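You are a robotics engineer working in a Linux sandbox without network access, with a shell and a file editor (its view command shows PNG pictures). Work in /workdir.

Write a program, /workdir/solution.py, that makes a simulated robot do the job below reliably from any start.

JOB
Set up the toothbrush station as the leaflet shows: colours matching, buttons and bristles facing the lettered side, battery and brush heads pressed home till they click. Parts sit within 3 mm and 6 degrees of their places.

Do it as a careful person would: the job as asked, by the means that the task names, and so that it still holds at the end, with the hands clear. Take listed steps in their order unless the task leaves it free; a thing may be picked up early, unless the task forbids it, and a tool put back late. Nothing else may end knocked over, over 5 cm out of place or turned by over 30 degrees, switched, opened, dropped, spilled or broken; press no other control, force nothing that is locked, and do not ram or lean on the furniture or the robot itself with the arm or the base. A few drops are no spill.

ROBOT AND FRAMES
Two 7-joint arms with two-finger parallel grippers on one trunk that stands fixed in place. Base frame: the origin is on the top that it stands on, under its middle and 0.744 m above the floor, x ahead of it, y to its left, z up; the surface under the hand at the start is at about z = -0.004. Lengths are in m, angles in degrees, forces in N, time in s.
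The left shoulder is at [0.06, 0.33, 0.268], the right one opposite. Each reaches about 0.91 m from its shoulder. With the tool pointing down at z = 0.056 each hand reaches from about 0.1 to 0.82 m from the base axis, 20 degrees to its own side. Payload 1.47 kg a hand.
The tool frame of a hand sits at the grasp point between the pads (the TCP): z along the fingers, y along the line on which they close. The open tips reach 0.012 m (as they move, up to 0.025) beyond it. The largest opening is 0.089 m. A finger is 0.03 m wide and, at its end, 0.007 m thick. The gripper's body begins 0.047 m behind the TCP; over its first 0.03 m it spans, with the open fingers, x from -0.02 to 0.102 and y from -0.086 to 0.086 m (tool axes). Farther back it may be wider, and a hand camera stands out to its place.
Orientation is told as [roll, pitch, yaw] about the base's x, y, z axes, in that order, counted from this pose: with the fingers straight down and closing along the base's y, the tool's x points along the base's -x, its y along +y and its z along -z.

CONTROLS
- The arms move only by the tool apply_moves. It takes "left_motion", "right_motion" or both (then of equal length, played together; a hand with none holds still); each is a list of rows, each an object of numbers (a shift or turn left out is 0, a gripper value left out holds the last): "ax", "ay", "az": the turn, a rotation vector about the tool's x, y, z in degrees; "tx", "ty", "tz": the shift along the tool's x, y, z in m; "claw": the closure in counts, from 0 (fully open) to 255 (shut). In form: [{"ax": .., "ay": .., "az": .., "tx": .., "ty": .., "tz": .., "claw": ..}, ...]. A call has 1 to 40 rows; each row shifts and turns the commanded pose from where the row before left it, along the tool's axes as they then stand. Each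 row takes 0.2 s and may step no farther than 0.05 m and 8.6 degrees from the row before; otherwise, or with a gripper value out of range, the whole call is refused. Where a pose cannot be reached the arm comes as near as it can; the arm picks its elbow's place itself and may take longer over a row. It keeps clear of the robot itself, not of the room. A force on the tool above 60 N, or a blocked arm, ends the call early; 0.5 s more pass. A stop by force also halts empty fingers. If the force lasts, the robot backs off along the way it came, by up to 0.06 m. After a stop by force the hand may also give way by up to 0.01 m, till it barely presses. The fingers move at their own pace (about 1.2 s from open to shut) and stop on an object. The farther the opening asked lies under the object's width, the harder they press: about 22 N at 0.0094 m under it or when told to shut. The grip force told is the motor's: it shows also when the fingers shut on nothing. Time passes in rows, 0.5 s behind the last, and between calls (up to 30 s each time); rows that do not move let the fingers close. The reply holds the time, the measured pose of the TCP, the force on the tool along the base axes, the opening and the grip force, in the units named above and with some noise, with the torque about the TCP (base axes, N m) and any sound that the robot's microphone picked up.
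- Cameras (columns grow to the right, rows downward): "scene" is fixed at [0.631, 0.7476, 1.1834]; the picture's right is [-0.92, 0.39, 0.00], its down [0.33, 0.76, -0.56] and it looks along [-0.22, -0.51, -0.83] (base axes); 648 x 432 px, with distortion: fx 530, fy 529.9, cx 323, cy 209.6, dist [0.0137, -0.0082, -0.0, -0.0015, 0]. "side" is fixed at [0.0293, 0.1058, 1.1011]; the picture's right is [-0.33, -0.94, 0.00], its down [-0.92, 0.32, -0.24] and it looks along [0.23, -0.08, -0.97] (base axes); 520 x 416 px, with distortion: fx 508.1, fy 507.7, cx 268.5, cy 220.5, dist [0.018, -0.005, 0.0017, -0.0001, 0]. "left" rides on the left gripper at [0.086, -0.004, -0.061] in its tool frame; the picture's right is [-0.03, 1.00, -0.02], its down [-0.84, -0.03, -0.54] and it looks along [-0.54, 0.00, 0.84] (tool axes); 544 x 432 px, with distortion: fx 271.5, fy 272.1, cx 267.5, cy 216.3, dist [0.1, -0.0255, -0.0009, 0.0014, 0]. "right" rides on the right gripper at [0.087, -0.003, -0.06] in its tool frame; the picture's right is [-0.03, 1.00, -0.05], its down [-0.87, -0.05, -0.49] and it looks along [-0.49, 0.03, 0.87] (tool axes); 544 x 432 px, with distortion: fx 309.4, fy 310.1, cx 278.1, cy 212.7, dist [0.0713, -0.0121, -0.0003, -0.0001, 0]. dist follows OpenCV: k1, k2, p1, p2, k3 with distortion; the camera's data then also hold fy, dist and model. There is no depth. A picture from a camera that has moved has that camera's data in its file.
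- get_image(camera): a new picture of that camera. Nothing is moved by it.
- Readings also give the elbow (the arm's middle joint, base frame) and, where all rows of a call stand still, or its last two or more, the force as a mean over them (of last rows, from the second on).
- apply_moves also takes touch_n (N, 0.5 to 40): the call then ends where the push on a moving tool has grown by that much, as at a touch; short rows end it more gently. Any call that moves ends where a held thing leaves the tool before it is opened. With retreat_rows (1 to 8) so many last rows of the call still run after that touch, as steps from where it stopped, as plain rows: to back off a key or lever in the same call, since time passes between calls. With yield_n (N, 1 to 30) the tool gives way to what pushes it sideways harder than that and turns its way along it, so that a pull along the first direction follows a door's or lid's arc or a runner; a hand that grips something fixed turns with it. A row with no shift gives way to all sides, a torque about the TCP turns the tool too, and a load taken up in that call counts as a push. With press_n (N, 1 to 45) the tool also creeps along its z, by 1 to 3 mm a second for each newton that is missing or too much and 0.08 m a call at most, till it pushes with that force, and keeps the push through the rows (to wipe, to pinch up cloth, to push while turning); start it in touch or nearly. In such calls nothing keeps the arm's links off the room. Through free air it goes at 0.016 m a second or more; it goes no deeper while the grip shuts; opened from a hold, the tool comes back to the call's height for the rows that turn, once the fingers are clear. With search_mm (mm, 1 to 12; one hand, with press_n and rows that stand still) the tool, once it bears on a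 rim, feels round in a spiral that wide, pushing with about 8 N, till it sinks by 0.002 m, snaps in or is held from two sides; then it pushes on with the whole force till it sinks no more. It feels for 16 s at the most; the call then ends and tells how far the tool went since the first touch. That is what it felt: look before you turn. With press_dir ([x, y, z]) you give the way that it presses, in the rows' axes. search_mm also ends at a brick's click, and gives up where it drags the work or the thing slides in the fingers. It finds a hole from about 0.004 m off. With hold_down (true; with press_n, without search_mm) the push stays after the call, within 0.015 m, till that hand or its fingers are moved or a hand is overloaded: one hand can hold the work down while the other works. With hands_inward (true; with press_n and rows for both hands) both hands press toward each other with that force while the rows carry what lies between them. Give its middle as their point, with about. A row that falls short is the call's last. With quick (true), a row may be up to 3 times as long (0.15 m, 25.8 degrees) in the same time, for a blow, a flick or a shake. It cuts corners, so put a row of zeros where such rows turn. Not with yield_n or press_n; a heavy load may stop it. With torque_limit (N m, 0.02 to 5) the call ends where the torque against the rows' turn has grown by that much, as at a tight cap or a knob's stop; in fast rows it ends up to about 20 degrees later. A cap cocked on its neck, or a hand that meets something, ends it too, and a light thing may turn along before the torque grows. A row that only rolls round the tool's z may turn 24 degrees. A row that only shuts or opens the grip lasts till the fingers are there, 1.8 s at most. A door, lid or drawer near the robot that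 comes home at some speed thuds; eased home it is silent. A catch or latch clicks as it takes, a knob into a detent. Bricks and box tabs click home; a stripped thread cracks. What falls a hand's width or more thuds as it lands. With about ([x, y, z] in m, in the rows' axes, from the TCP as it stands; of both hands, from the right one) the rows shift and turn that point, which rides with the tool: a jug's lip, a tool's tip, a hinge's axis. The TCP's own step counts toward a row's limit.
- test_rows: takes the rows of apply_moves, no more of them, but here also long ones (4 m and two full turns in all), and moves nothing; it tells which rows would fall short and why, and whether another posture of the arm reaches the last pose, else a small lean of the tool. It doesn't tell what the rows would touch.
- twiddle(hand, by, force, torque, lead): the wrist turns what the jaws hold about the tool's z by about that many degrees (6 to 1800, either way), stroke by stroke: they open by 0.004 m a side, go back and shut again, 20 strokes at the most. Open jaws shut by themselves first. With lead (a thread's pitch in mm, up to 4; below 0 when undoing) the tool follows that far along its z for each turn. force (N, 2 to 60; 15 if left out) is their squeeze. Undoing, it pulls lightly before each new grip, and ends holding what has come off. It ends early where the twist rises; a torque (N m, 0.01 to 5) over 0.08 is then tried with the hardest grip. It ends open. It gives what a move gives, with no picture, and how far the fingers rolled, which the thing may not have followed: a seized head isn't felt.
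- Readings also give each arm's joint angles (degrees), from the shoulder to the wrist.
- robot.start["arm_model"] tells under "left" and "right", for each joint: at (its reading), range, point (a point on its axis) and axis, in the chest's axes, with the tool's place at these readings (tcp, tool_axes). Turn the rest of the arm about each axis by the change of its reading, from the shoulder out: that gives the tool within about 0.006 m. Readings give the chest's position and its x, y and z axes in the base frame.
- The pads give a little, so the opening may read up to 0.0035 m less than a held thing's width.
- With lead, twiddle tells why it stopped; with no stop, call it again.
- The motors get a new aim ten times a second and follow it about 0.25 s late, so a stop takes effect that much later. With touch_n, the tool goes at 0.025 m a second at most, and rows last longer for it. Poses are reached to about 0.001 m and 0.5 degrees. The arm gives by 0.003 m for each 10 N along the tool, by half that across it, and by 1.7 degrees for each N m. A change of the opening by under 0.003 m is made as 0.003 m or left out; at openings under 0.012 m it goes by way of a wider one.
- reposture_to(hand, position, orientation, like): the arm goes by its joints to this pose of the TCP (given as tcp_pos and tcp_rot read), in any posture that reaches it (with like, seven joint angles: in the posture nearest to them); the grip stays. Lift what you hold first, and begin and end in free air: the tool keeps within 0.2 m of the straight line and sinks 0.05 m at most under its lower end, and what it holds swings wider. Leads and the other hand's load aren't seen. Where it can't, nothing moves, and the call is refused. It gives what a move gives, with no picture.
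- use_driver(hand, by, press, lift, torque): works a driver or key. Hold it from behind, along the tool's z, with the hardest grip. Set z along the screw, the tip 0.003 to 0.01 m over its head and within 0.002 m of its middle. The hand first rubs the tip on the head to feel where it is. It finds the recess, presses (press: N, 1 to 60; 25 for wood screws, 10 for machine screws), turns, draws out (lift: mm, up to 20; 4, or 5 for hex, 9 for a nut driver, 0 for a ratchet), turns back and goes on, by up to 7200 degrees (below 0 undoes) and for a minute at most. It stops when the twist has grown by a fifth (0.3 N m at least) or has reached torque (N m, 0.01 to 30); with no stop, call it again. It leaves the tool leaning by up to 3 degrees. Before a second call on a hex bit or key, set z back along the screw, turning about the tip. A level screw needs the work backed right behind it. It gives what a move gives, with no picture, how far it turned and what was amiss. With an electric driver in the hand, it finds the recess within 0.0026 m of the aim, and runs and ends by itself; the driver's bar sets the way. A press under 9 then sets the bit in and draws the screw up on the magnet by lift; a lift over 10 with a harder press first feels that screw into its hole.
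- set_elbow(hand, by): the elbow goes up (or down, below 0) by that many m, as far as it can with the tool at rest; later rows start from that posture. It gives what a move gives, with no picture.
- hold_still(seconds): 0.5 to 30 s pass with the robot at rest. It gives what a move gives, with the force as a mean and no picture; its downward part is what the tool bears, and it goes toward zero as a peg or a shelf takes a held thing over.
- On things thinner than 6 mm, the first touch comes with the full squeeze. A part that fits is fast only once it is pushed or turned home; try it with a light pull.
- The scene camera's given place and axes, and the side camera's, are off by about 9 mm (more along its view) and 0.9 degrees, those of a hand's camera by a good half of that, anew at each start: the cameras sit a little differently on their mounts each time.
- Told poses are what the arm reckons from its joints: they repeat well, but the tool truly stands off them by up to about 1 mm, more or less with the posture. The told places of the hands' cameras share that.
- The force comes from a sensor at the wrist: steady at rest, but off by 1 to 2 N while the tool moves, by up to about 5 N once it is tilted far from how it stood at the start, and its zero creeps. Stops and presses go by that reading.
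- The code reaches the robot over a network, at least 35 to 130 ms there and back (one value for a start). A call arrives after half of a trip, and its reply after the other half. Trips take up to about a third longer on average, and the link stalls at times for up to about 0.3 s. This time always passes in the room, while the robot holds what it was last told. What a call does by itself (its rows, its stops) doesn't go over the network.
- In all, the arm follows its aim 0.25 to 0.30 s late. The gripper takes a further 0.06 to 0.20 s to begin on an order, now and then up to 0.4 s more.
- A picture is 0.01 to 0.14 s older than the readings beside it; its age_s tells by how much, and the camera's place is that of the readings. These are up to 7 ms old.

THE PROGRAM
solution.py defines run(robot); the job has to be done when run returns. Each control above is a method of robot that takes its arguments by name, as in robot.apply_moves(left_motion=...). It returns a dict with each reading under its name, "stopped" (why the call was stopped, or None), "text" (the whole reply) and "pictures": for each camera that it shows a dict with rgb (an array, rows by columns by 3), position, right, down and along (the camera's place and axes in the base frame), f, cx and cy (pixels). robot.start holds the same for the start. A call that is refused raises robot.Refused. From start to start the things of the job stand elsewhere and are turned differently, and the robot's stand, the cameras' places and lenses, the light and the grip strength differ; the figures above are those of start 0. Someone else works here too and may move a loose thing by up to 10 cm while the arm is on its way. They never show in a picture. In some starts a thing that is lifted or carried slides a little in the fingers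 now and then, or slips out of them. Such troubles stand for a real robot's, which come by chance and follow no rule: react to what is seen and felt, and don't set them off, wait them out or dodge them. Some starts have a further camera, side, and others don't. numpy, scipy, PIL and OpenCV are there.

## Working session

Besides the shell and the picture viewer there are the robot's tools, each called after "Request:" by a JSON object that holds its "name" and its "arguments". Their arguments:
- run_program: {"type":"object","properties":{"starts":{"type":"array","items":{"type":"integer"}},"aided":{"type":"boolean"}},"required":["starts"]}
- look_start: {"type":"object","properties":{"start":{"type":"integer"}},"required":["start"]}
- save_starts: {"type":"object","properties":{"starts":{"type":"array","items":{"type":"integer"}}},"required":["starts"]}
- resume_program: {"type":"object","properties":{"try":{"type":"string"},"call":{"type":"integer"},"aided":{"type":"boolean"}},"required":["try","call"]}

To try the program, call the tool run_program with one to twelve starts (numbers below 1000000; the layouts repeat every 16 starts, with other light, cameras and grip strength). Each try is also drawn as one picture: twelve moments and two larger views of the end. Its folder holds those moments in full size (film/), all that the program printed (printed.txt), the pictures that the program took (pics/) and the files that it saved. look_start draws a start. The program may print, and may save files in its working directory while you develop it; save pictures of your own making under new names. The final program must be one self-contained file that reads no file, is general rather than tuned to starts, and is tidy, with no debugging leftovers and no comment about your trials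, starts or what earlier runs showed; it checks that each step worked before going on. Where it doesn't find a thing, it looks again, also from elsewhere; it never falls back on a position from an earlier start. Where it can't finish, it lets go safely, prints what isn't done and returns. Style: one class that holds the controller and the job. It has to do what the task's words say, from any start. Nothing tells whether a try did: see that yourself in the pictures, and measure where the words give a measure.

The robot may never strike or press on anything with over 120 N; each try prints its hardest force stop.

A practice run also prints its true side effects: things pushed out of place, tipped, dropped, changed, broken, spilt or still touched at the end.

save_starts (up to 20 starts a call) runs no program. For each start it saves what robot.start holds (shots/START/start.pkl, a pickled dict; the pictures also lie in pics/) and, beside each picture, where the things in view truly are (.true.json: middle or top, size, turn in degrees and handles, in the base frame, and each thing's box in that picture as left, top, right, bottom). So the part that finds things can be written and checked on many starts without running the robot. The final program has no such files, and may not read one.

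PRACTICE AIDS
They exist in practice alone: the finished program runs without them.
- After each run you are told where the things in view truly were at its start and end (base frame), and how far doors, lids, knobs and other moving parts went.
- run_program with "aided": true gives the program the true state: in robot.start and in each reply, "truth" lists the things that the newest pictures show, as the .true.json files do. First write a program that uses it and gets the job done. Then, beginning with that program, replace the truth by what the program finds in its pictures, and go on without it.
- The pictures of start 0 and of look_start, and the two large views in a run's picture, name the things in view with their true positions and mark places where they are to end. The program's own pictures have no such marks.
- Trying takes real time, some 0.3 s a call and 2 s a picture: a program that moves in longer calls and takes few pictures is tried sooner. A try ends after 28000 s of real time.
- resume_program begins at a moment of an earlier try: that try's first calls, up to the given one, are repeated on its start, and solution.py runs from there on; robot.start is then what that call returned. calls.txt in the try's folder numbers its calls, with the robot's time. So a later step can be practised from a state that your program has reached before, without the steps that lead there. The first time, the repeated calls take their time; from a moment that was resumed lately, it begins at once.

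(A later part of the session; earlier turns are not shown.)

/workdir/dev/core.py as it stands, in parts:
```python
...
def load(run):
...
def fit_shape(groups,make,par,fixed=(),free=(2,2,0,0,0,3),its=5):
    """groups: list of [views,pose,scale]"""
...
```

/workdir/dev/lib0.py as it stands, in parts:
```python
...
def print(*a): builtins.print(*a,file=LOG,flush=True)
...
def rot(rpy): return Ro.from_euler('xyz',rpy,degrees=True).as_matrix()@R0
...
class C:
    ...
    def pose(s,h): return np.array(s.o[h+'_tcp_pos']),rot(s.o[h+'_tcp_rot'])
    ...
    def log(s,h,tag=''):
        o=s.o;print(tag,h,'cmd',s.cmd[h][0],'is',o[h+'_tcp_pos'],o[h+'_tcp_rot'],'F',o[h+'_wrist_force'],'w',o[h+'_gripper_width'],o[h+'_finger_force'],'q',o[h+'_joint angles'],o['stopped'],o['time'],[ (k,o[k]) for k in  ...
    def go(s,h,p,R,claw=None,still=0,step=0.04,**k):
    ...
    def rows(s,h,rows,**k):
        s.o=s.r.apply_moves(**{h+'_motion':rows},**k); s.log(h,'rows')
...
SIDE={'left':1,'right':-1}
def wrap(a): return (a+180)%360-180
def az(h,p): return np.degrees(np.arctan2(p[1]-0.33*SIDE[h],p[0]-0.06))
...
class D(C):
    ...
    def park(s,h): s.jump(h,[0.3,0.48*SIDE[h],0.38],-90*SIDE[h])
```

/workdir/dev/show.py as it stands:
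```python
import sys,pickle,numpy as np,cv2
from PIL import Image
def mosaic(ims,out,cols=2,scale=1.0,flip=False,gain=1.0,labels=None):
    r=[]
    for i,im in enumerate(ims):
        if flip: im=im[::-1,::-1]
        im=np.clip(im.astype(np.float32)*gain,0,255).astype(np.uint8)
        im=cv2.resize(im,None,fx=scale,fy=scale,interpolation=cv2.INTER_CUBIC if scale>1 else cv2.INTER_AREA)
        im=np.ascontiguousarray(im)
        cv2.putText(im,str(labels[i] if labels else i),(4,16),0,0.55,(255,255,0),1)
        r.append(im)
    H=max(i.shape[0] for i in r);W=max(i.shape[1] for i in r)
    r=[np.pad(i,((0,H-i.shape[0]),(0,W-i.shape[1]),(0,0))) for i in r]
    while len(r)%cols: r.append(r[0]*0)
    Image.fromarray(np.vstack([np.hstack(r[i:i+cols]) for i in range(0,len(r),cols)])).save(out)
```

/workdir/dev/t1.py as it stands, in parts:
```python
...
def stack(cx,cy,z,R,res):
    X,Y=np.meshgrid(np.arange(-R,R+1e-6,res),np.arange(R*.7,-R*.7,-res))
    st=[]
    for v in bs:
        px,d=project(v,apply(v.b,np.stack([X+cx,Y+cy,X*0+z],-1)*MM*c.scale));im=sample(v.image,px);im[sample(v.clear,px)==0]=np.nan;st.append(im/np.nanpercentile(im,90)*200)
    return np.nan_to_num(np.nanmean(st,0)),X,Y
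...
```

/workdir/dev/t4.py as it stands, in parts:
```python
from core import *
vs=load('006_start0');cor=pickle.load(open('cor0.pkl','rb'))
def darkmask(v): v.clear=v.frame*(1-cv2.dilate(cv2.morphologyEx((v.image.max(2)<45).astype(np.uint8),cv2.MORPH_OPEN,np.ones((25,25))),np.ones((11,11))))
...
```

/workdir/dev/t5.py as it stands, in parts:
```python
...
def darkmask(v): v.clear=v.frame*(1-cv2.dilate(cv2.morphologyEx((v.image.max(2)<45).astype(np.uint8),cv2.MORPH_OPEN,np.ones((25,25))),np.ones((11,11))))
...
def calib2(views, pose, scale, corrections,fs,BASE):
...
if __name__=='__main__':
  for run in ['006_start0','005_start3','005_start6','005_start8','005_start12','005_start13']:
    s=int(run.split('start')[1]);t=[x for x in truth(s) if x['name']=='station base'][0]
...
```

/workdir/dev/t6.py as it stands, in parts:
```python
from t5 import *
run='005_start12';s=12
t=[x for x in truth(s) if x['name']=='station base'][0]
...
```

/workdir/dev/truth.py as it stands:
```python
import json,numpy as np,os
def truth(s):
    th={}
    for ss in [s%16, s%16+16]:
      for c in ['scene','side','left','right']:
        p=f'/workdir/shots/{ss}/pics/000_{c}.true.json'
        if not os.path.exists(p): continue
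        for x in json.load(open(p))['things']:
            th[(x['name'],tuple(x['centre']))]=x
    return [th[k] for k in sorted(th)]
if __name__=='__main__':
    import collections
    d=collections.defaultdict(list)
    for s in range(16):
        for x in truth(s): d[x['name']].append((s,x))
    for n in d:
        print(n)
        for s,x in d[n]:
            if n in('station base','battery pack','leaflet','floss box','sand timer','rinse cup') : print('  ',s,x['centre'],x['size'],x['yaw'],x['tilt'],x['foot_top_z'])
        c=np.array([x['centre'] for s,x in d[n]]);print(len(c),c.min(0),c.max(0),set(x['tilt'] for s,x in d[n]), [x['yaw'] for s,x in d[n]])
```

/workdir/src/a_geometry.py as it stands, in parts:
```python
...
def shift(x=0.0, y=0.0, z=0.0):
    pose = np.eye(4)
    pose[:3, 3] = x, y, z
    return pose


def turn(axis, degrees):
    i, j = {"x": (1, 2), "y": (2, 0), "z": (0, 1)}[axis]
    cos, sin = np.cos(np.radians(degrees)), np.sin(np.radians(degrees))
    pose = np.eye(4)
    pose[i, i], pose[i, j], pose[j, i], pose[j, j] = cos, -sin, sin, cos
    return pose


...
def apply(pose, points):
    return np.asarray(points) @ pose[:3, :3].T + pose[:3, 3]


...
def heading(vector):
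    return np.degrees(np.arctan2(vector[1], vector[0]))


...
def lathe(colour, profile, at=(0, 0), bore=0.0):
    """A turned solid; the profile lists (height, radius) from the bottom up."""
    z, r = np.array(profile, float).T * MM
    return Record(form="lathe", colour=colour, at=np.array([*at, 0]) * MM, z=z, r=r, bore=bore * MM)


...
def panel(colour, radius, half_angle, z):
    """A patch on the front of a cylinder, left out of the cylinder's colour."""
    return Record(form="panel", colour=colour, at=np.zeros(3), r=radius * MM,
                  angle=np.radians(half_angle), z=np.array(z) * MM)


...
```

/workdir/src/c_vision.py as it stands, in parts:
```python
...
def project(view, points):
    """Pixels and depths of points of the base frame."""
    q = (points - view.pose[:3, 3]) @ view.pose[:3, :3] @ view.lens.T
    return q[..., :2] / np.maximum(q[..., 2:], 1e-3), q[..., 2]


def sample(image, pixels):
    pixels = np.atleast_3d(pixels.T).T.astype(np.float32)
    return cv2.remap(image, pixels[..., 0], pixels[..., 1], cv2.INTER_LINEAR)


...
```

View /workdir/viz/a.png

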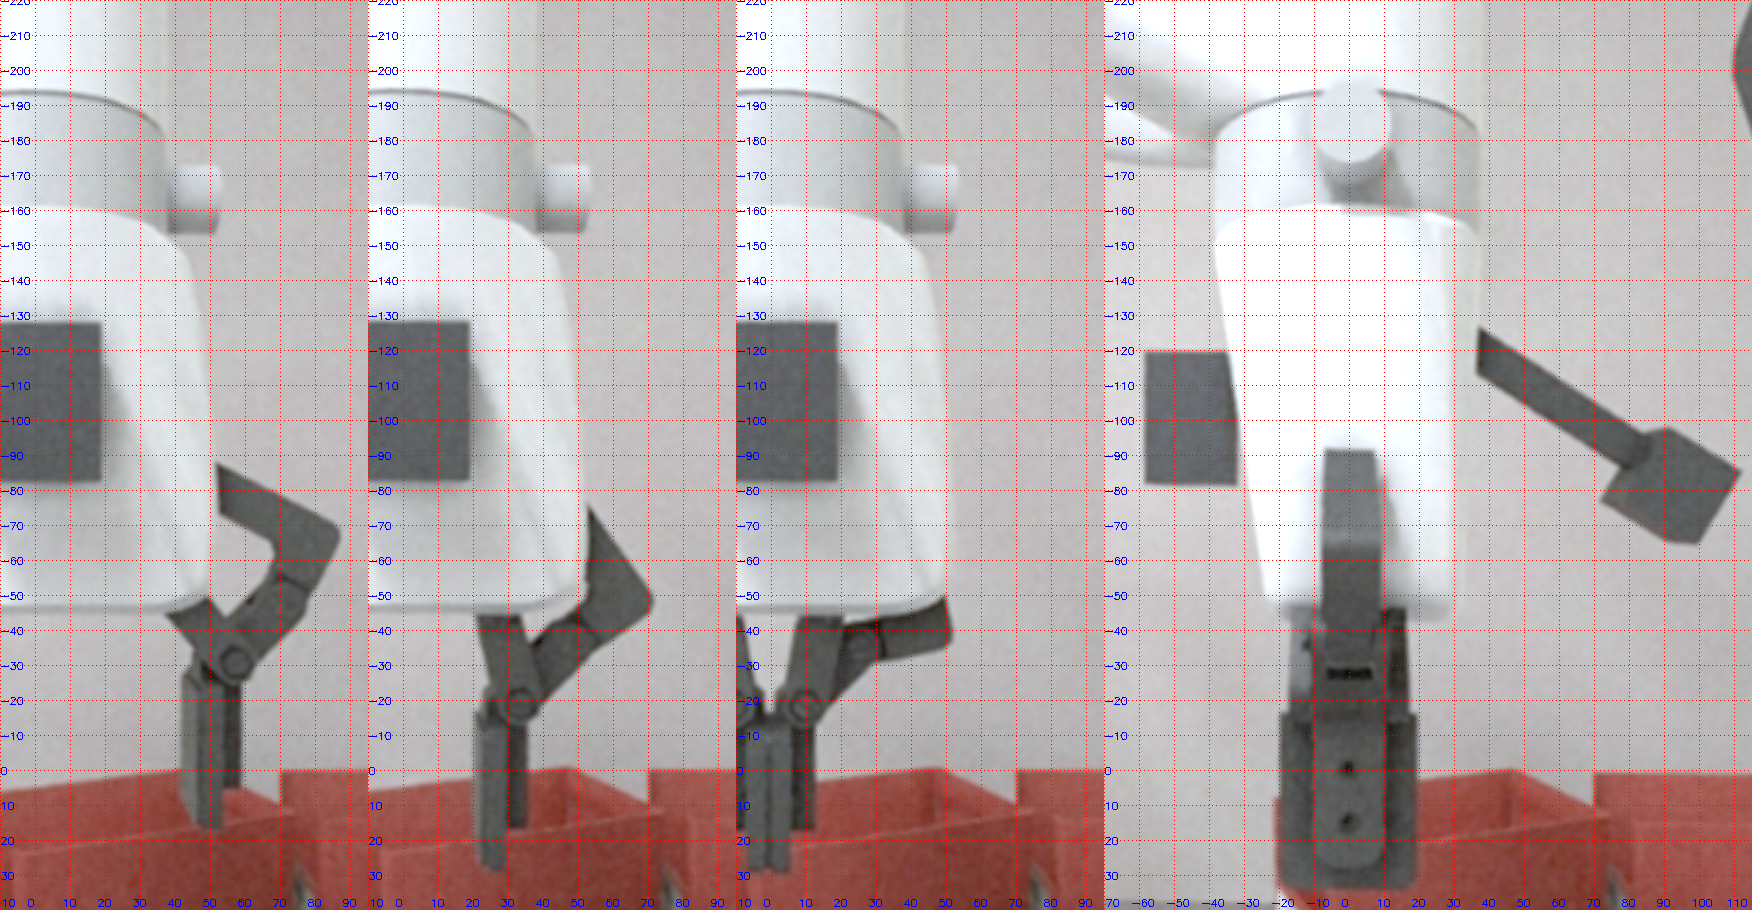

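```bash
cd /workdir/dev && cat > t10.py <<'E'
from t4 import *
st=pickle.load(open('/workdir/shots/0/start.pkl','rb'))
print([j['range'] for j in st['arm_model']['left']['joints']] if 'joints' in st['arm_model']['left'] else st['arm_model']['left'])
def rect(v,x,z,res=1.6):
    a=heading(v.pose[:3,3])+90;T=turn('z',a)
    X,Zz=np.meshgrid(np.arange(x[0],x[1],1/res),np.arange(z[1],z[0],-1/res))
    px,_=project(v,apply(T,np.stack([X,0*X,Zz],-1)*MM))
    im=cv2.remap(v.image,px[...,0].astype(np.float32),px[...,1].astype(np.float32),cv2.INTER_CUBIC)
    im=(np.clip(im/200,0,1)**0.6*255).astype(np.uint8)
    for k in range(0,int(z[1]),50):
        y=int((z[1]-k)*res);im[y,::4]=(255,0,0);cv2.putText(im,str(k),(0,y+4),0,0.35,(0,0,255),1)
    for k in range(-100,101,50):
        c=int((k-x[0])*res);im[::4,c]=(255,0,0)
    return im
c=[]
for run in ['006_start0','005_start3','005_start6','005_start8','005_start12','005_start13']:
    for i,v in enumerate(load(run)):
        px,d=project(v,np.array([[0,0,0.0],[0,0,0.17]]))
        if (d>0.05).all() and sample(v.frame,px).all(): c.append((heading(v.pose[:3,3]),run,i,v.pose[:3,3],rect(v,(-120,120),(-40,300))))
c.sort(key=lambda x:x[3][2]/np.hypot(*x[3][:2]))
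c=c[:10]
mosaic([x[4] for x in c],'/workdir/viz/a.png',cols=5,labels=[f'{x[1][4:]} {x[3].round(2)}' for x in c])
for s in range(16):
    for t in truth(s):
        p=np.array(t['centre'][:2])
        d=[np.hypot(*p),np.hypot(p[0]-.06,abs(p[1])-.33)]
        if d[0]<0.2 or d[1]<0.2: print(s,t['name'],t['centre'],t['yaw'],np.round(d,3))
E
time python t10.py
```

```text
{'at': [-36.5, -24.58, 21.99, 121.09, 9.07, 81.99, 162.38], 'range': [[-175.0, 175.0], [-116.0, 118.0], [-175.0, 175.0], [-3.0, 181.0], [-175.0, 175.0], [-95.0, 178.0], [-175.0, 175.0]], 'point': [[0.06, 0.33, 0.0], [0.06, 0.33, 0.0], [-0.038, 0.2575, 0.2665], [0.0093, 0.268, 0.2867], [0.3464, 0.3622, 0.3148], [0.3464, 0.3622, 0.3148], [0.4189, 0.3852, 0.2178]], 'axis': [[0.0, 0.0, -1.0], [-0.5948, 0.8039, 0.0], [0.3344, 0.2475, -0.9094], [-0.2778, 0.9479, 0.1558], [-0.9439, -0.2995, 0.1392], [-0.3025, 0.9532, -0.0004], [-0.0002, 0.0003, 1.0]], 'slides': [False, False, False, False, False, False, False], 'tcp': [0.4189, 0.3851, 0.0681], 'tool_axes': [[-1.0, 0.0003, -0.0002], [0.0003, 1.0, -0.0003], [0.0002, -0.0003, -1.0]]}
0 rinse cup [0.108, -0.197, 0.032] -134.0 [0.225 0.141]
1 rinse cup [0.154, -0.212, 0.033] 168.0 [0.262 0.151]
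1 rinse cup [0.155, -0.212, 0.033] 168.0 [0.263 0.151]
2 floss box [0.209, -0.287, 0.015] -173.0 [0.355 0.155]
2 rinse cup [0.169, -0.167, 0.029] 49.0 [0.238 0.196]
3 battery pack [0.231, -0.325, 0.007] 167.0 [0.399 0.171]
3 blue brush collar [0.078, 0.188, 0.0] -51.0 [0.204 0.143]
3 blue toothbrush handle [0.22, 0.324, 0.074] -36.0 [0.392 0.16 ]
3 pink brush collar [0.09, 0.238, 0.0] -9.0 [0.254 0.097]
3 sand timer [0.111, 0.08, 0.035] -34.0 [0.137 0.255]
4 floss box [0.133, -0.217, 0.014] -124.0 [0.255 0.135]
4 green brush collar [0.172, 0.205, -0.004] -154.0 [0.268 0.168]
5 battery pack [0.214, -0.352, 0.006] 167.0 [0.412 0.156]
5 floss box [0.127, -0.407, 0.018] 125.0 [0.426 0.102]
6 battery pack [0.11, 0.055, 0.004] 136.0 [0.123 0.28 ]
6 blue brush collar [0.163, 0.415, -0.003] 137.0 [0.446 0.134]
6 pink toothbrush handle [0.196, 0.231, 0.07] -56.0 [0.303 0.168]
7 battery pack [0.165, -0.454, 0.007] 133.0 [0.483 0.162]
8 sand timer [0.19, -0.361, 0.038] 107.0 [0.408 0.134]
10 battery pack [0.152, 0.004, 0.008] -33.0 [0.152 0.339]
10 blue brush collar [0.228, 0.288, 0.001] 71.0 [0.367 0.173]
10 floss box [0.151, -0.092, 0.02] 143.0 [0.177 0.255]
11 floss box [0.2, -0.277, 0.021] -82.0 [0.342 0.15 ]
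11 pink brush collar [0.161, 0.037, 0.003] 92.0 [0.165 0.31 ]
11 sand timer [0.107, -0.258, 0.037] 71.0 [0.279 0.086]
12 green brush collar [0.114, 0.172, 0.003] -53.0 [0.206 0.167]
13 floss box [0.237, -0.313, 0.013] -169.0 [0.393 0.178]
13 rinse cup [0.095, -0.217, 0.026] 101.0 [0.237 0.118]
13 sand timer [0.209, -0.273, 0.028] -29.0 [0.344 0.16 ]
13 station base [0.194, -0.02, 0.013] -84.0 [0.195 0.338]
14 floss box [0.188, -0.423, 0.016] 43.0 [0.463 0.158]
real	0m3.318s
user	0m3.320s
sys	0m0.586s
```

View /workdir/viz/a.png

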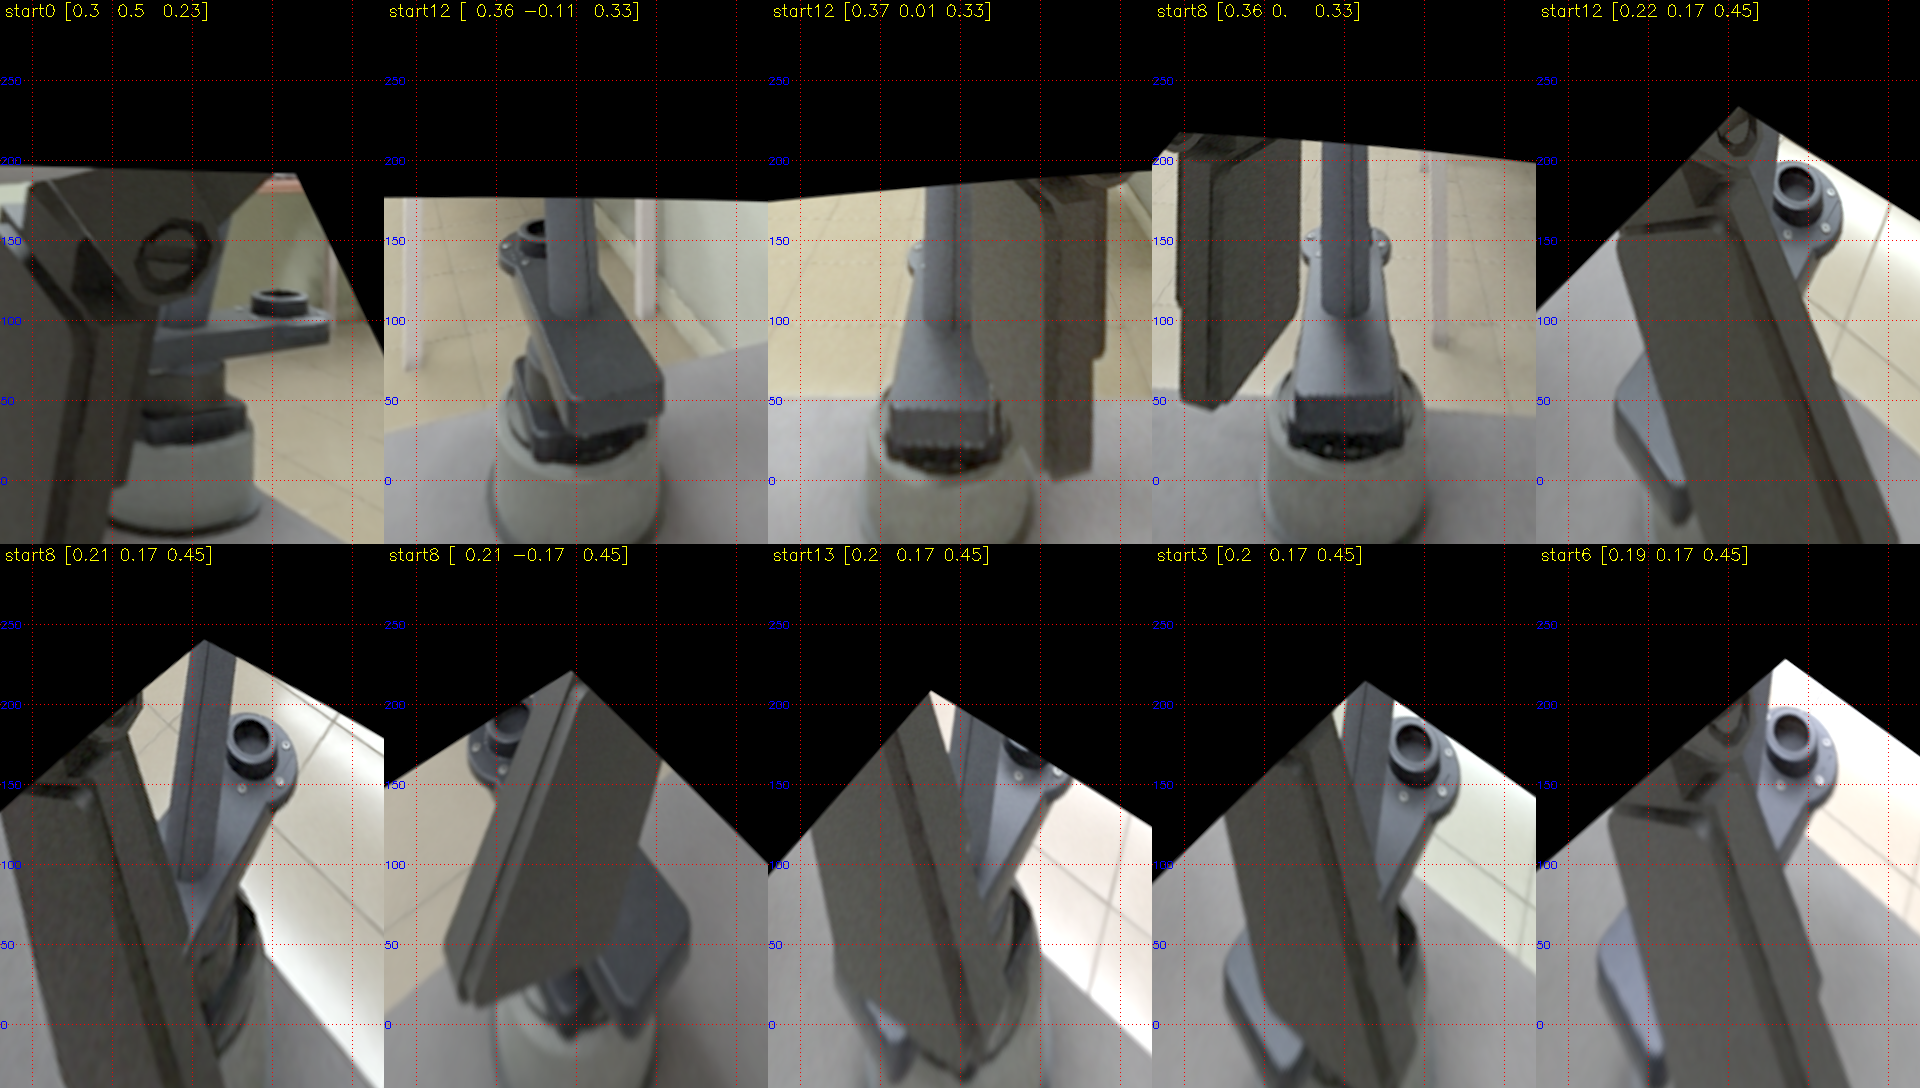

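```bash
cd /workdir && cat dev/lib0.py > solution.py && cat >> solution.py <<'E'
def run(robot):
    c=D(robot)
    for h in SIDE: c.park(h)
    def test(h,ps,tag):
        p0,Ra=c.cmd[h];rows=[]
        for p,yaw,pitch in ps:
            R=rot([0,pitch,yaw]);t=Ra.T@(np.array(p)-p0);a=Ro.from_matrix(Ra.T@R).as_rotvec(degrees=True)
            rows.append(dict(tx=t[0],ty=t[1],tz=t[2],ax=a[0],ay=a[1],az=a[2]));p0,Ra=np.array(p),R
        t0=time.time();o=robot.test_rows(**{h+'_motion':rows})
        print(tag,h,ps[-1],round(time.time()-t0,2),{k:v for k,v in o.items() if k not in('truth','pictures')})
    for h,p in [('left',[0.09,0.238,0.025]),('right',[0.09,0.238,0.025]),('right',[0.107,-0.258,0.08]),('left',[0.107,-0.258,0.08]),('right',[0.127,-0.407,0.045]),('right',[0.095,-0.217,0.075]),('right',[0.11,0.055,0.025]),('left',[0.11,0.055,0.025])]:
        a=az('left' if p[1]>0 else 'right',p)
        if abs(p[1])<0.1: a=27
        for dy,pitch in [(180,0),(180,-15),(180,-30),(120,0),(-120,0),(135,-25),(-135,-25)]:
            test(h,[([p[0],p[1],p[2]],round(wrap(a+dy)),pitch)],f'dy {dy}')
    for r in (0.11,0.13,0.15,0.17,0.2):
        for dy in (180,90,0):
            test('left',[([0.06+r,0.33,0.03],dy,0)],f'r {r}')
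E
```

```text
(no output)
```

Request:
{"name": "run_program", "arguments": {"starts": [0], "aided": true}}

```text
start 0: the program ran to its end; ended at 11 s after 73 calls; force stops 0; side effects: none; picture: runs/007_start0/film.png
truly, at the start (base frame, m): station base middle [0.304, 0.105, 0.018], turned 156.0 degrees; blue toothbrush handle middle [0.428, 0.335, 0.073], turned -89.0 degrees; blue brush collar middle [0.356, 0.303, 0.0], turned -144.0 degrees; pink toothbrush handle middle [0.3, 0.343, 0.073], turned -93.0 degrees; pink brush collar middle [0.397, 0.239, 0.0], turned -41.0 degrees; green toothbrush handle middle [0.364, 0.388, 0.073], turned -118.0 degrees; green brush collar middle [0.491, 0.422, 0.0], turned 120.0 degrees; floss box middle [0.554, -0.267, 0.018], turned 42.0 degrees; sand timer middle [0.5, 0.016, 0.034], turned -173.0 degrees; rinse cup middle [0.108, -0.197, 0.032], turned -134.0 degrees; brush head middle [0.357, -0.095, 0.044], turned -109.0 degrees; brush head middle [0.361, -0.162, 0.044], turned -73.0 degrees; brush head middle [0.346, -0.21, 0.044], turned -86.0 degrees; battery pack middle [0.351, -0.316, 0.007], turned 148.0 degrees; lid middle [0.73, -0.21, 0.263], turned -102.0 degrees; leaflet middle [0.663, 0.107, 0.127], turned -92.0 degrees
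truly, at the end (base frame, m): station base middle [0.304, 0.105, 0.018], turned 156.0 degrees; blue toothbrush handle middle [0.428, 0.335, 0.073], turned -89.0 degrees; blue brush collar middle [0.356, 0.303, 0.0], turned -144.0 degrees; pink toothbrush handle middle [0.3, 0.343, 0.073], turned -93.0 degrees; pink brush collar middle [0.397, 0.239, 0.0], turned -41.0 degrees; green toothbrush handle middle [0.364, 0.388, 0.073], turned -118.0 degrees; green brush collar middle [0.491, 0.422, 0.0], turned 120.0 degrees; floss box middle [0.554, -0.267, 0.018], turned 42.0 degrees; sand timer middle [0.5, 0.016, 0.034], turned -173.0 degrees; rinse cup middle [0.108, -0.197, 0.032], turned -134.0 degrees; brush head middle [0.357, -0.095, 0.044], turned -109.0 degrees; brush head middle [0.361, -0.162, 0.044], turned -73.0 degrees; brush head middle [0.346, -0.21, 0.044], turned -86.0 degrees; battery pack middle [0.351, -0.316, 0.007], turned 148.0 degrees; parts bin middle [0.411, -0.451, 0.064], turned -90.0 degrees; parts bin middle [0.402, 0.637, 0.064], turned -67.0 degrees
```

```bash
cd /workdir && ls runs; head -3 runs/007_start0/log.txt; python - <<'E'
import re
seen={}
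for l in open('/workdir/runs/007_start0/log.txt').read().split('\n')[2:]:
    if '{' not in l: continue
    a,b=l.split('{',1);d=eval('{'+b);t=d['text'];k=re.sub(r'-?[\d.]+','#',t)
    if k not in seen: seen[k]=(len(seen),t)
    print(a,seen[k][0])
for k,v in seen.values(): print(k,v)
E
```

```text
002_start1
003_start0
004_start0
005_start0
005_start12
005_start13
005_start3
005_start6
005_start8
006_start0
007_start0
posture left cmd [0.3  0.48 0.38] is [0.3002, 0.4801, 0.3801] [0.3, 0.1, -89.9] F [0.0, 0.0, -0.2] w 0.0887 0.0 q [-31.5, -36.7, -0.3, 124.3, -0.1, 92.1, 58.3] None 2.9 []
posture right cmd [ 0.3  -0.48  0.38] is [0.2997, -0.4802, 0.3804] [-0.1, -0.1, 89.9] F [-0.3, 0.0, -0.1] w 0.0887 0.1 q [-32.9, -36.5, 0.5, 124.0, 0.4, 92.5, 57.7] None 7.5 []
dy 180 left ([0.09, 0.238, 0.025], 108, 0) 0.61 {'stopped': None, 'text': "left hand would fall short: row 1 (row 1: the arm would meet the robot's body; short by 0.218 m and 74.0 degrees; no clear posture reaches the last pose from here; it does with the tool turned by [14.0, 27.0, 0.0] degrees about the base axes)", 'left hand would fall short': "row 1 (row 1: the arm would meet the robot's body; short by 0.218 m and 74.0 degrees; no clear posture reaches the last pose from here; it does with the tool turned by [14.0, 27.0, 0.0] degrees about the base axes)"}
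dy 180 left ([0.09, 0.238, 0.025], 108, 0) 0.61  0
dy 180 left ([0.09, 0.238, 0.025], 108, -15) 0.34  1
dy 180 left ([0.09, 0.238, 0.025], 108, -30) 0.39  1
dy 120 left ([0.09, 0.238, 0.025], 48, 0) 0.3  2
dy -120 left ([0.09, 0.238, 0.025], 168, 0) 0.28  2
dy 135 left ([0.09, 0.238, 0.025], 63, -25) 0.28  2
dy -135 left ([0.09, 0.238, 0.025], 153, -25) 0.31  2
dy 180 right ([0.09, 0.238, 0.025], 108, 0) 0.38  3
dy 180 right ([0.09, 0.238, 0.025], 108, -15) 0.38  3
dy 180 right ([0.09, 0.238, 0.025], 108, -30) 0.38  4
dy 120 right ([0.09, 0.238, 0.025], 48, 0) 0.39  5
dy -120 right ([0.09, 0.238, 0.025], 168, 0) 0.41  6
dy 135 right ([0.09, 0.238, 0.025], 63, -25) 0.43  5
dy -135 right ([0.09, 0.238, 0.025], 153, -25) 0.41  5
dy 180 right ([0.107, -0.258, 0.08], -123, 0) 0.33  7
dy 180 right ([0.107, -0.258, 0.08], -123, -15) 0.33  7
dy 180 right ([0.107, -0.258, 0.08], -123, -30) 0.37  7
dy 120 right ([0.107, -0.258, 0.08], 177, 0) 0.27  5
dy -120 right ([0.107, -0.258, 0.08], -63, 0) 0.29  5
dy 135 right ([0.107, -0.258, 0.08], -168, -25) 0.28  5
dy -135 right ([0.107, -0.258, 0.08], -78, -25) 0.3  5
dy 180 left ([0.107, -0.258, 0.08], -123, 0) 0.38  8
dy 180 left ([0.107, -0.258, 0.08], -123, -15) 0.4  8
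dy 180 left ([0.107, -0.258, 0.08], -123, -30) 0.41  0
dy 120 left ([0.107, -0.258, 0.08], 177, 0) 0.4  9
dy -120 left ([0.107, -0.258, 0.08], -63, 0) 0.37  9
dy 135 left ([0.107, -0.258, 0.08], -168, -25) 0.42  9
dy -135 left ([0.107, -0.258, 0.08], -78, -25) 0.42  9
dy 180 right ([0.127, -0.407, 0.045], 131, 0) 0.24  10
dy 180 right ([0.127, -0.407, 0.045], 131, -15) 0.27  7
dy 180 right ([0.127, -0.407, 0.045], 131, -30) 0.07  4
dy 120 right ([0.127, -0.407, 0.045], 71, 0) 0.33  5
dy -120 right ([0.127, -0.407, 0.045], -169, 0) 0.26  11
dy 135 right ([0.127, -0.407, 0.045], 86, -25) 0.26  5
dy -135 right ([0.127, -0.407, 0.045], 176, -25) 0.29  5
dy 180 right ([0.095, -0.217, 0.075], -107, 0) 0.32  12
dy 180 right ([0.095, -0.217, 0.075], -107, -15) 0.34  12
dy 180 right ([0.095, -0.217, 0.075], -107, -30) 0.08  4
dy 120 right ([0.095, -0.217, 0.075], -167, 0) 0.28  5
dy -120 right ([0.095, -0.217, 0.075], -47, 0) 0.28  7
dy 135 right ([0.095, -0.217, 0.075], -152, -25) 0.28  7
dy -135 right ([0.095, -0.217, 0.075], -62, -25) 0.25  12
dy 180 right ([0.11, 0.055, 0.025], -153, 0) 0.08  4
dy 180 right ([0.11, 0.055, 0.025], -153, -15) 0.08  4
dy 180 right ([0.11, 0.055, 0.025], -153, -30) 0.08  4
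dy 120 right ([0.11, 0.055, 0.025], 147, 0) 0.33  4
dy -120 right ([0.11, 0.055, 0.025], -93, 0) 0.08  4
dy 135 right ([0.11, 0.055, 0.025], 162, -25) 0.08  4
dy -135 right ([0.11, 0.055, 0.025], -108, -25) 0.08  4
dy 180 left ([0.11, 0.055, 0.025], -153, 0) 0.23  4
dy 180 left ([0.11, 0.055, 0.025], -153, -15) 0.27  4
dy 180 left ([0.11, 0.055, 0.025], -153, -30) 0.08  4
dy 120 left ([0.11, 0.055, 0.025], 147, 0) 0.1  4
dy -120 left ([0.11, 0.055, 0.025], -93, 0) 0.26  4
dy 135 left ([0.11, 0.055, 0.025], 162, -25) 0.08  4
dy -135 left ([0.11, 0.055, 0.025], -108, -25) 0.23  1
r 0.11 left ([0.16999999999999998, 0.33, 0.03], 180, 0) 0.24  13
r 0.11 left ([0.16999999999999998, 0.33, 0.03], 90, 0) 0.36  2
r 0.11 left ([0.16999999999999998, 0.33, 0.03], 0, 0) 0.23  14
r 0.13 left ([0.19, 0.33, 0.03], 180, 0) 0.24  15
r 0.13 left ([0.19, 0.33, 0.03], 90, 0) 0.36  2
r 0.13 left ([0.19, 0.33, 0.03], 0, 0) 0.25  0
r 0.15 left ([0.21, 0.33, 0.03], 180, 0) 0.25  15
r 0.15 left ([0.21, 0.33, 0.03], 90, 0) 0.36  0
r 0.15 left ([0.21, 0.33, 0.03], 0, 0) 0.27  0
r 0.17 left ([0.23, 0.33, 0.03], 180, 0) 0.28  1
r 0.17 left ([0.23, 0.33, 0.03], 90, 0) 0.57  1
r 0.17 left ([0.23, 0.33, 0.03], 0, 0) 0.28  0
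r 0.2 left ([0.26, 0.33, 0.03], 180, 0) 0.07  4
r 0.2 left ([0.26, 0.33, 0.03], 90, 0) 0.37  1
r 0.2 left ([0.26, 0.33, 0.03], 0, 0) 0.27  1
0 left hand would fall short: row 1 (row 1: the arm would meet the robot's body; short by 0.218 m and 74.0 degrees; no clear posture reaches the last pose from here; it does with the tool turned by [14.0, 27.0, 0.0] degrees about the base axes)
1 left hand would fall short: row 1 (row 1: the arm would meet the robot's body; short by 0.166 m and 56.0 degrees; another posture of the arm reaches the last pose)
2 left hand would fall short: row 1 (row 1: the arm would meet the robot's body; short by 0.261 m and 75.0 degrees; no clear posture reaches the last pose from here)
3 right hand would fall short: row 1 (row 1: the arm would meet the other arm; short by 0.097 m and 2.0 degrees; no clear posture reaches the last pose from here; it does with the tool turned by [14.0, 27.0, 0.0] degrees about the base axes)
4 every row is in reach
5 right hand would fall short: row 1 (row 1: the arm would meet the robot's body; short by 0.122 m and 6.0 degrees; no clear posture reaches the last pose from here)
6 right hand would fall short: row 1 (row 1: the arm would meet the other arm; short by 0.097 m and 10.0 degrees; no clear posture reaches the last pose from here)
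7 right hand would fall short: row 1 (row 1: the arm would meet the robot's body; short by 0.169 m and 59.0 degrees; no clear posture reaches the last pose from here; it does with the tool turned by [-29.0, -6.0, 0.0] degrees about the base axes)
8 left hand would fall short: row 1 (row 1: the arm would meet the other arm; short by 0.111 m and 5.0 degrees; no clear posture reaches the last pose from here; it does with the tool turned by [-29.0, -6.0, 0.0] degrees about the base axes)
9 left hand would fall short: row 1 (row 1: the arm would meet the other arm; short by 0.113 m and 13.0 degrees; no clear posture reaches the last pose from here)
10 right hand would fall short: row 1 (row 1: joint 2, 4 at its end (1 is at the shoulder); short by 0.071 m and 7.0 degrees; no clear posture reaches the last pose from here; it does with the tool turned by [2.0, 30.0, 0.0] degrees about the base axes)
11 right hand would fall short: row 1 (row 1: joint 2, 4 at its end (1 is at the shoulder); short by 0.071 m and 19.0 degrees; no clear posture reaches the last pose from here)
12 right hand would fall short: row 1 (row 1: the arm would meet the robot's body; short by 0.195 m and 71.0 degrees; another posture of the arm reaches the last pose)
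13 left hand would fall short: row 1 (row 1: joint 2, 4 at its end (1 is at the shoulder); short by 0.082 m and 18.0 degrees; no clear posture reaches the last pose from here; it does with the tool turned by [0.0, 15.0, 0.0] degrees about the base axes)
14 left hand would fall short: row 1 (row 1: joint 4, 7 at its end (1 is at the shoulder); short by 0.1 m and 22.0 degrees; no clear posture reaches the last pose from here)
15 left hand would fall short: row 1 (row 1: joint 2, 4 at its end (1 is at the shoulder); short by 0.064 m and 14.0 degrees; another posture of the arm reaches the last pose)
```

```bash
cd /workdir && grep "0.107, -0.258" runs/007_start0/log.txt | head -3 | cut -c1-330; cd dev && cat > t11.py <<'E'
from t5 import *
out={}
for run in ['005_start0','005_start3','005_start6','005_start8','005_start12','005_start13']:
    s=int(run.split('start')[1]);t=[x for x in truth(s) if x['name']=='station base'][0]
    bs=load(run)
    for v in bs: darkmask(v)
    c=calib2(bs,shift(*t['centre'][:2],t['foot_top_z'][0])@turn('z',t['yaw']),0.96,{h:np.eye(4) for h in SIDES},0,BASE)
    out[run]=vars(c)
    for v in bs: v.pose=v.told@c.corrections[v.hand]
    T={}
    for v in bs:
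        for x in v.truth: T[(x['name'],tuple(x['centre']))]=x
    line=[]
    for name,dz in (('blue toothbrush handle',.05),('pink toothbrush handle',.05),('green toothbrush handle',.05),('floss box',.015),('rinse cup',0),('sand timer',.036),('battery pack',0),('brush head',-0.01)):
        H=[]
        for x in T.values():
            if x['name']!=name: continue
            for v in bs:
                px,d=project(v,np.array([x['centre']])+[0,0,dz])
                if d[0]>0 and sample(v.clear,px)[0,0]: H.append(cv2.cvtColor(sample(v.image,px),cv2.COLOR_RGB2HSV)[0,0])
        H=np.array(H);q=np.percentile(H,[20,80],axis=0)
        line.append(f"{name[:5]} {q[0,0]:.0f}-{q[1,0]:.0f} {q[0,1]:.2f}-{q[1,1]:.2f} {q[0,2]:.0f}-{q[1,2]:.0f}")
    print(run[4:],' | '.join(line),'tab',np.median([np.median(v.image.max(2)) for v in bs]).round())
pickle.dump(out,open('cal.pkl','wb'))
from t4 import vs,S,Z
P=shift(0.2999,0.3433,Z)@turn('z',-93)
def make(p): return [lathe('pink',[(0,p.r0),(50,p.r),(105,p.r1),(118,p.r2),(128,p.r3),(p.z,p.r4)]),panel('pink',13.6,p.a,(25,110))]
G=[[[vs[i] for i in (16,17,18,24)],P,S]]
par=fit_shape(G,make,dict(r0=13.3,r=13.3,r1=13.3,r2=12.8,r3=11.5,z=136,r4=9.5,a=42),free=(2,2,0,0,0,3))
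E
time python t11.py
```

```text
dy 180 right ([0.107, -0.258, 0.08], -123, 0) 0.33 {'stopped': None, 'text': "right hand would fall short: row 1 (row 1: the arm would meet the robot's body; short by 0.169 m and 59.0 degrees; no clear posture reaches the last pose from here; it does with the tool turned by [-29.0, -6.0, 0.0] degrees about the base axes)", 'righ
dy 180 right ([0.107, -0.258, 0.08], -123, -15) 0.33 {'stopped': None, 'text': "right hand would fall short: row 1 (row 1: the arm would meet the robot's body; short by 0.14 m and 49.0 degrees; no clear posture reaches the last pose from here; it does with the tool turned by [-14.0, -3.0, 3.0] degrees about the base axes)", 'rig
dy 180 right ([0.107, -0.258, 0.08], -123, -30) 0.37 {'stopped': None, 'text': "right hand would fall short: row 1 (row 1: the arm would meet the robot's body; short by 0.019 m and 7.0 degrees; no clear posture reaches the last pose from here; it does with the tool turned by [-7.0, -11.0, 7.0] degrees about the base axes)", 'rig
{'left': array([ -1.4,   2.6, -13.5]), 'right': array([-0.2, -1.4,  8.1])}
start0 blue  171-183 0.05-0.06 116-166 | pink  52-156 0.02-0.04 98-129 | green 149-163 0.05-0.06 129-135 | floss 173-175 0.62-0.64 104-106 | rinse 41-51 0.64-0.82 39-76 | sand  33-34 0.82-0.87 142-163 | batte 194-207 0.06-0.08 34-51 | brush 51-110 0.04-0.10 76-122 tab 74.0
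start3 blue  126-176 0.03-0.05 86-115 | pink  43-147 0.02-0.06 96-140 | green 110-137 0.05-0.05 88-120 | floss 170-171 0.51-0.58 103-121 | rinse 44-49 0.71-0.75 51-90 | sand  28-32 0.53-0.75 146-172 | batte 195-214 0.07-0.10 48-68 | brush 53-80 0.07-0.11 88-111 tab 77.0
start6 blue  229-234 0.04-0.05 122-146 | pink  2-338 0.07-0.15 114-155 | green 93-140 0.05-0.10 118-134 | floss 186-190 0.52-0.61 97-123 | rinse 39-47 0.78-0.97 27-135 | sand  30-33 0.65-0.77 169-191 | batte 222-225 0.09-0.11 59-81 | brush 35-92 0.03-0.08 99-153 tab 77.0
start8 blue  111-185 0.04-0.07 73-99 | pink  44-76 0.05-0.07 83-120 | green 72-102 0.07-0.13 55-91 | floss 178-179 0.52-0.59 99-105 | rinse 34-46 0.78-0.81 14-73 | sand  30-32 0.57-0.67 159-179 | batte 130-130 0.09-0.09 60-60 | brush 60-154 0.03-0.11 84-128 tab 63.0
start12 blue  135-216 0.10-0.68 74-103 | pink  341-351 0.25-0.55 95-133 | green 114-118 0.13-0.28 86-110 | floss 170-172 0.60-0.61 90-129 | rinse 43-50 0.82-0.95 41-117 | sand  32-34 0.79-0.89 157-177 | batte 69-154 0.02-0.06 42-50 | brush 52-76 0.09-0.22 110-154 tab 80.0
start13 blue  154-175 0.02-0.03 95-147 | pink  43-52 0.05-0.07 91-96 | green 111-136 0.04-0.04 120-131 | floss 181-187 0.52-0.60 100-147 | rinse 43-48 0.75-0.81 81-106 | sand  32-36 0.61-0.77 156-177 | batte 208-213 0.07-0.10 42-45 | brush 47-81 0.05-0.16 86-129 tab 80.0
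{'r0': 13.22, 'r': 13.36, 'r1': 13.16, 'r2': 12.59, 'r3': 11.12, 'z': 135.04, 'r4': 9.27, 'a': 42.32} q 0.7
real	0m8.958s
user	0m12.300s
sys	0m0.543s
```

```bash
cd /workdir/dev && cat >> core.py <<'E'
def darkmask(v): v.clear=v.frame*(1-cv2.dilate(cv2.morphologyEx((v.image.max(2)<45).astype(np.uint8),cv2.MORPH_OPEN,np.ones((25,25))),np.ones((11,11))))
RUNS=['005_start0','005_start3','005_start6','005_start8','005_start12','005_start13']
def survey(run):
    c=Record(**pickle.load(open('/workdir/dev/cal.pkl','rb'))[run]);bs=load(run);T={}
    for v in bs:
        v.pose=v.told@c.corrections[v.hand]
        for x in v.truth: T[(x['name'],tuple(x['centre']))]=x
    return c,bs,list(T.values())
def crop(v,p,r=40,zoom=3,gain=1.4):
    px,d=project(v,np.array([p]));x,y=px[0]
    if d[0]<0 or not sample(v.frame,px)[0,0]: return None
    return cv2.resize(np.clip(cv2.getRectSubPix(v.image,(2*r,2*r),(float(x),float(y)))*gain,0,255).astype(np.uint8),None,fx=zoom,fy=zoom,interpolation=cv2.INTER_CUBIC)
E
cat > t12.py <<'E'
from core import *
ims=[]
for run in RUNS:
    c,bs,T=survey(run)
    for name,n in (('brush head',4),('battery pack',4)):
        p=[x['centre'] for x in T if x['name']==name][0]
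        a=[crop(v,p,45,2.4) for v in bs[8:]+bs[:8]];a=[x for x in a if x is not None]
        ims+=(a+[a[0]*0]*4)[:n]
mosaic(ims,'/workdir/viz/a.png',cols=8)
E
time python t12.py
```

```text
real	0m2.295s
user	0m2.679s
sys	0m0.161s
```

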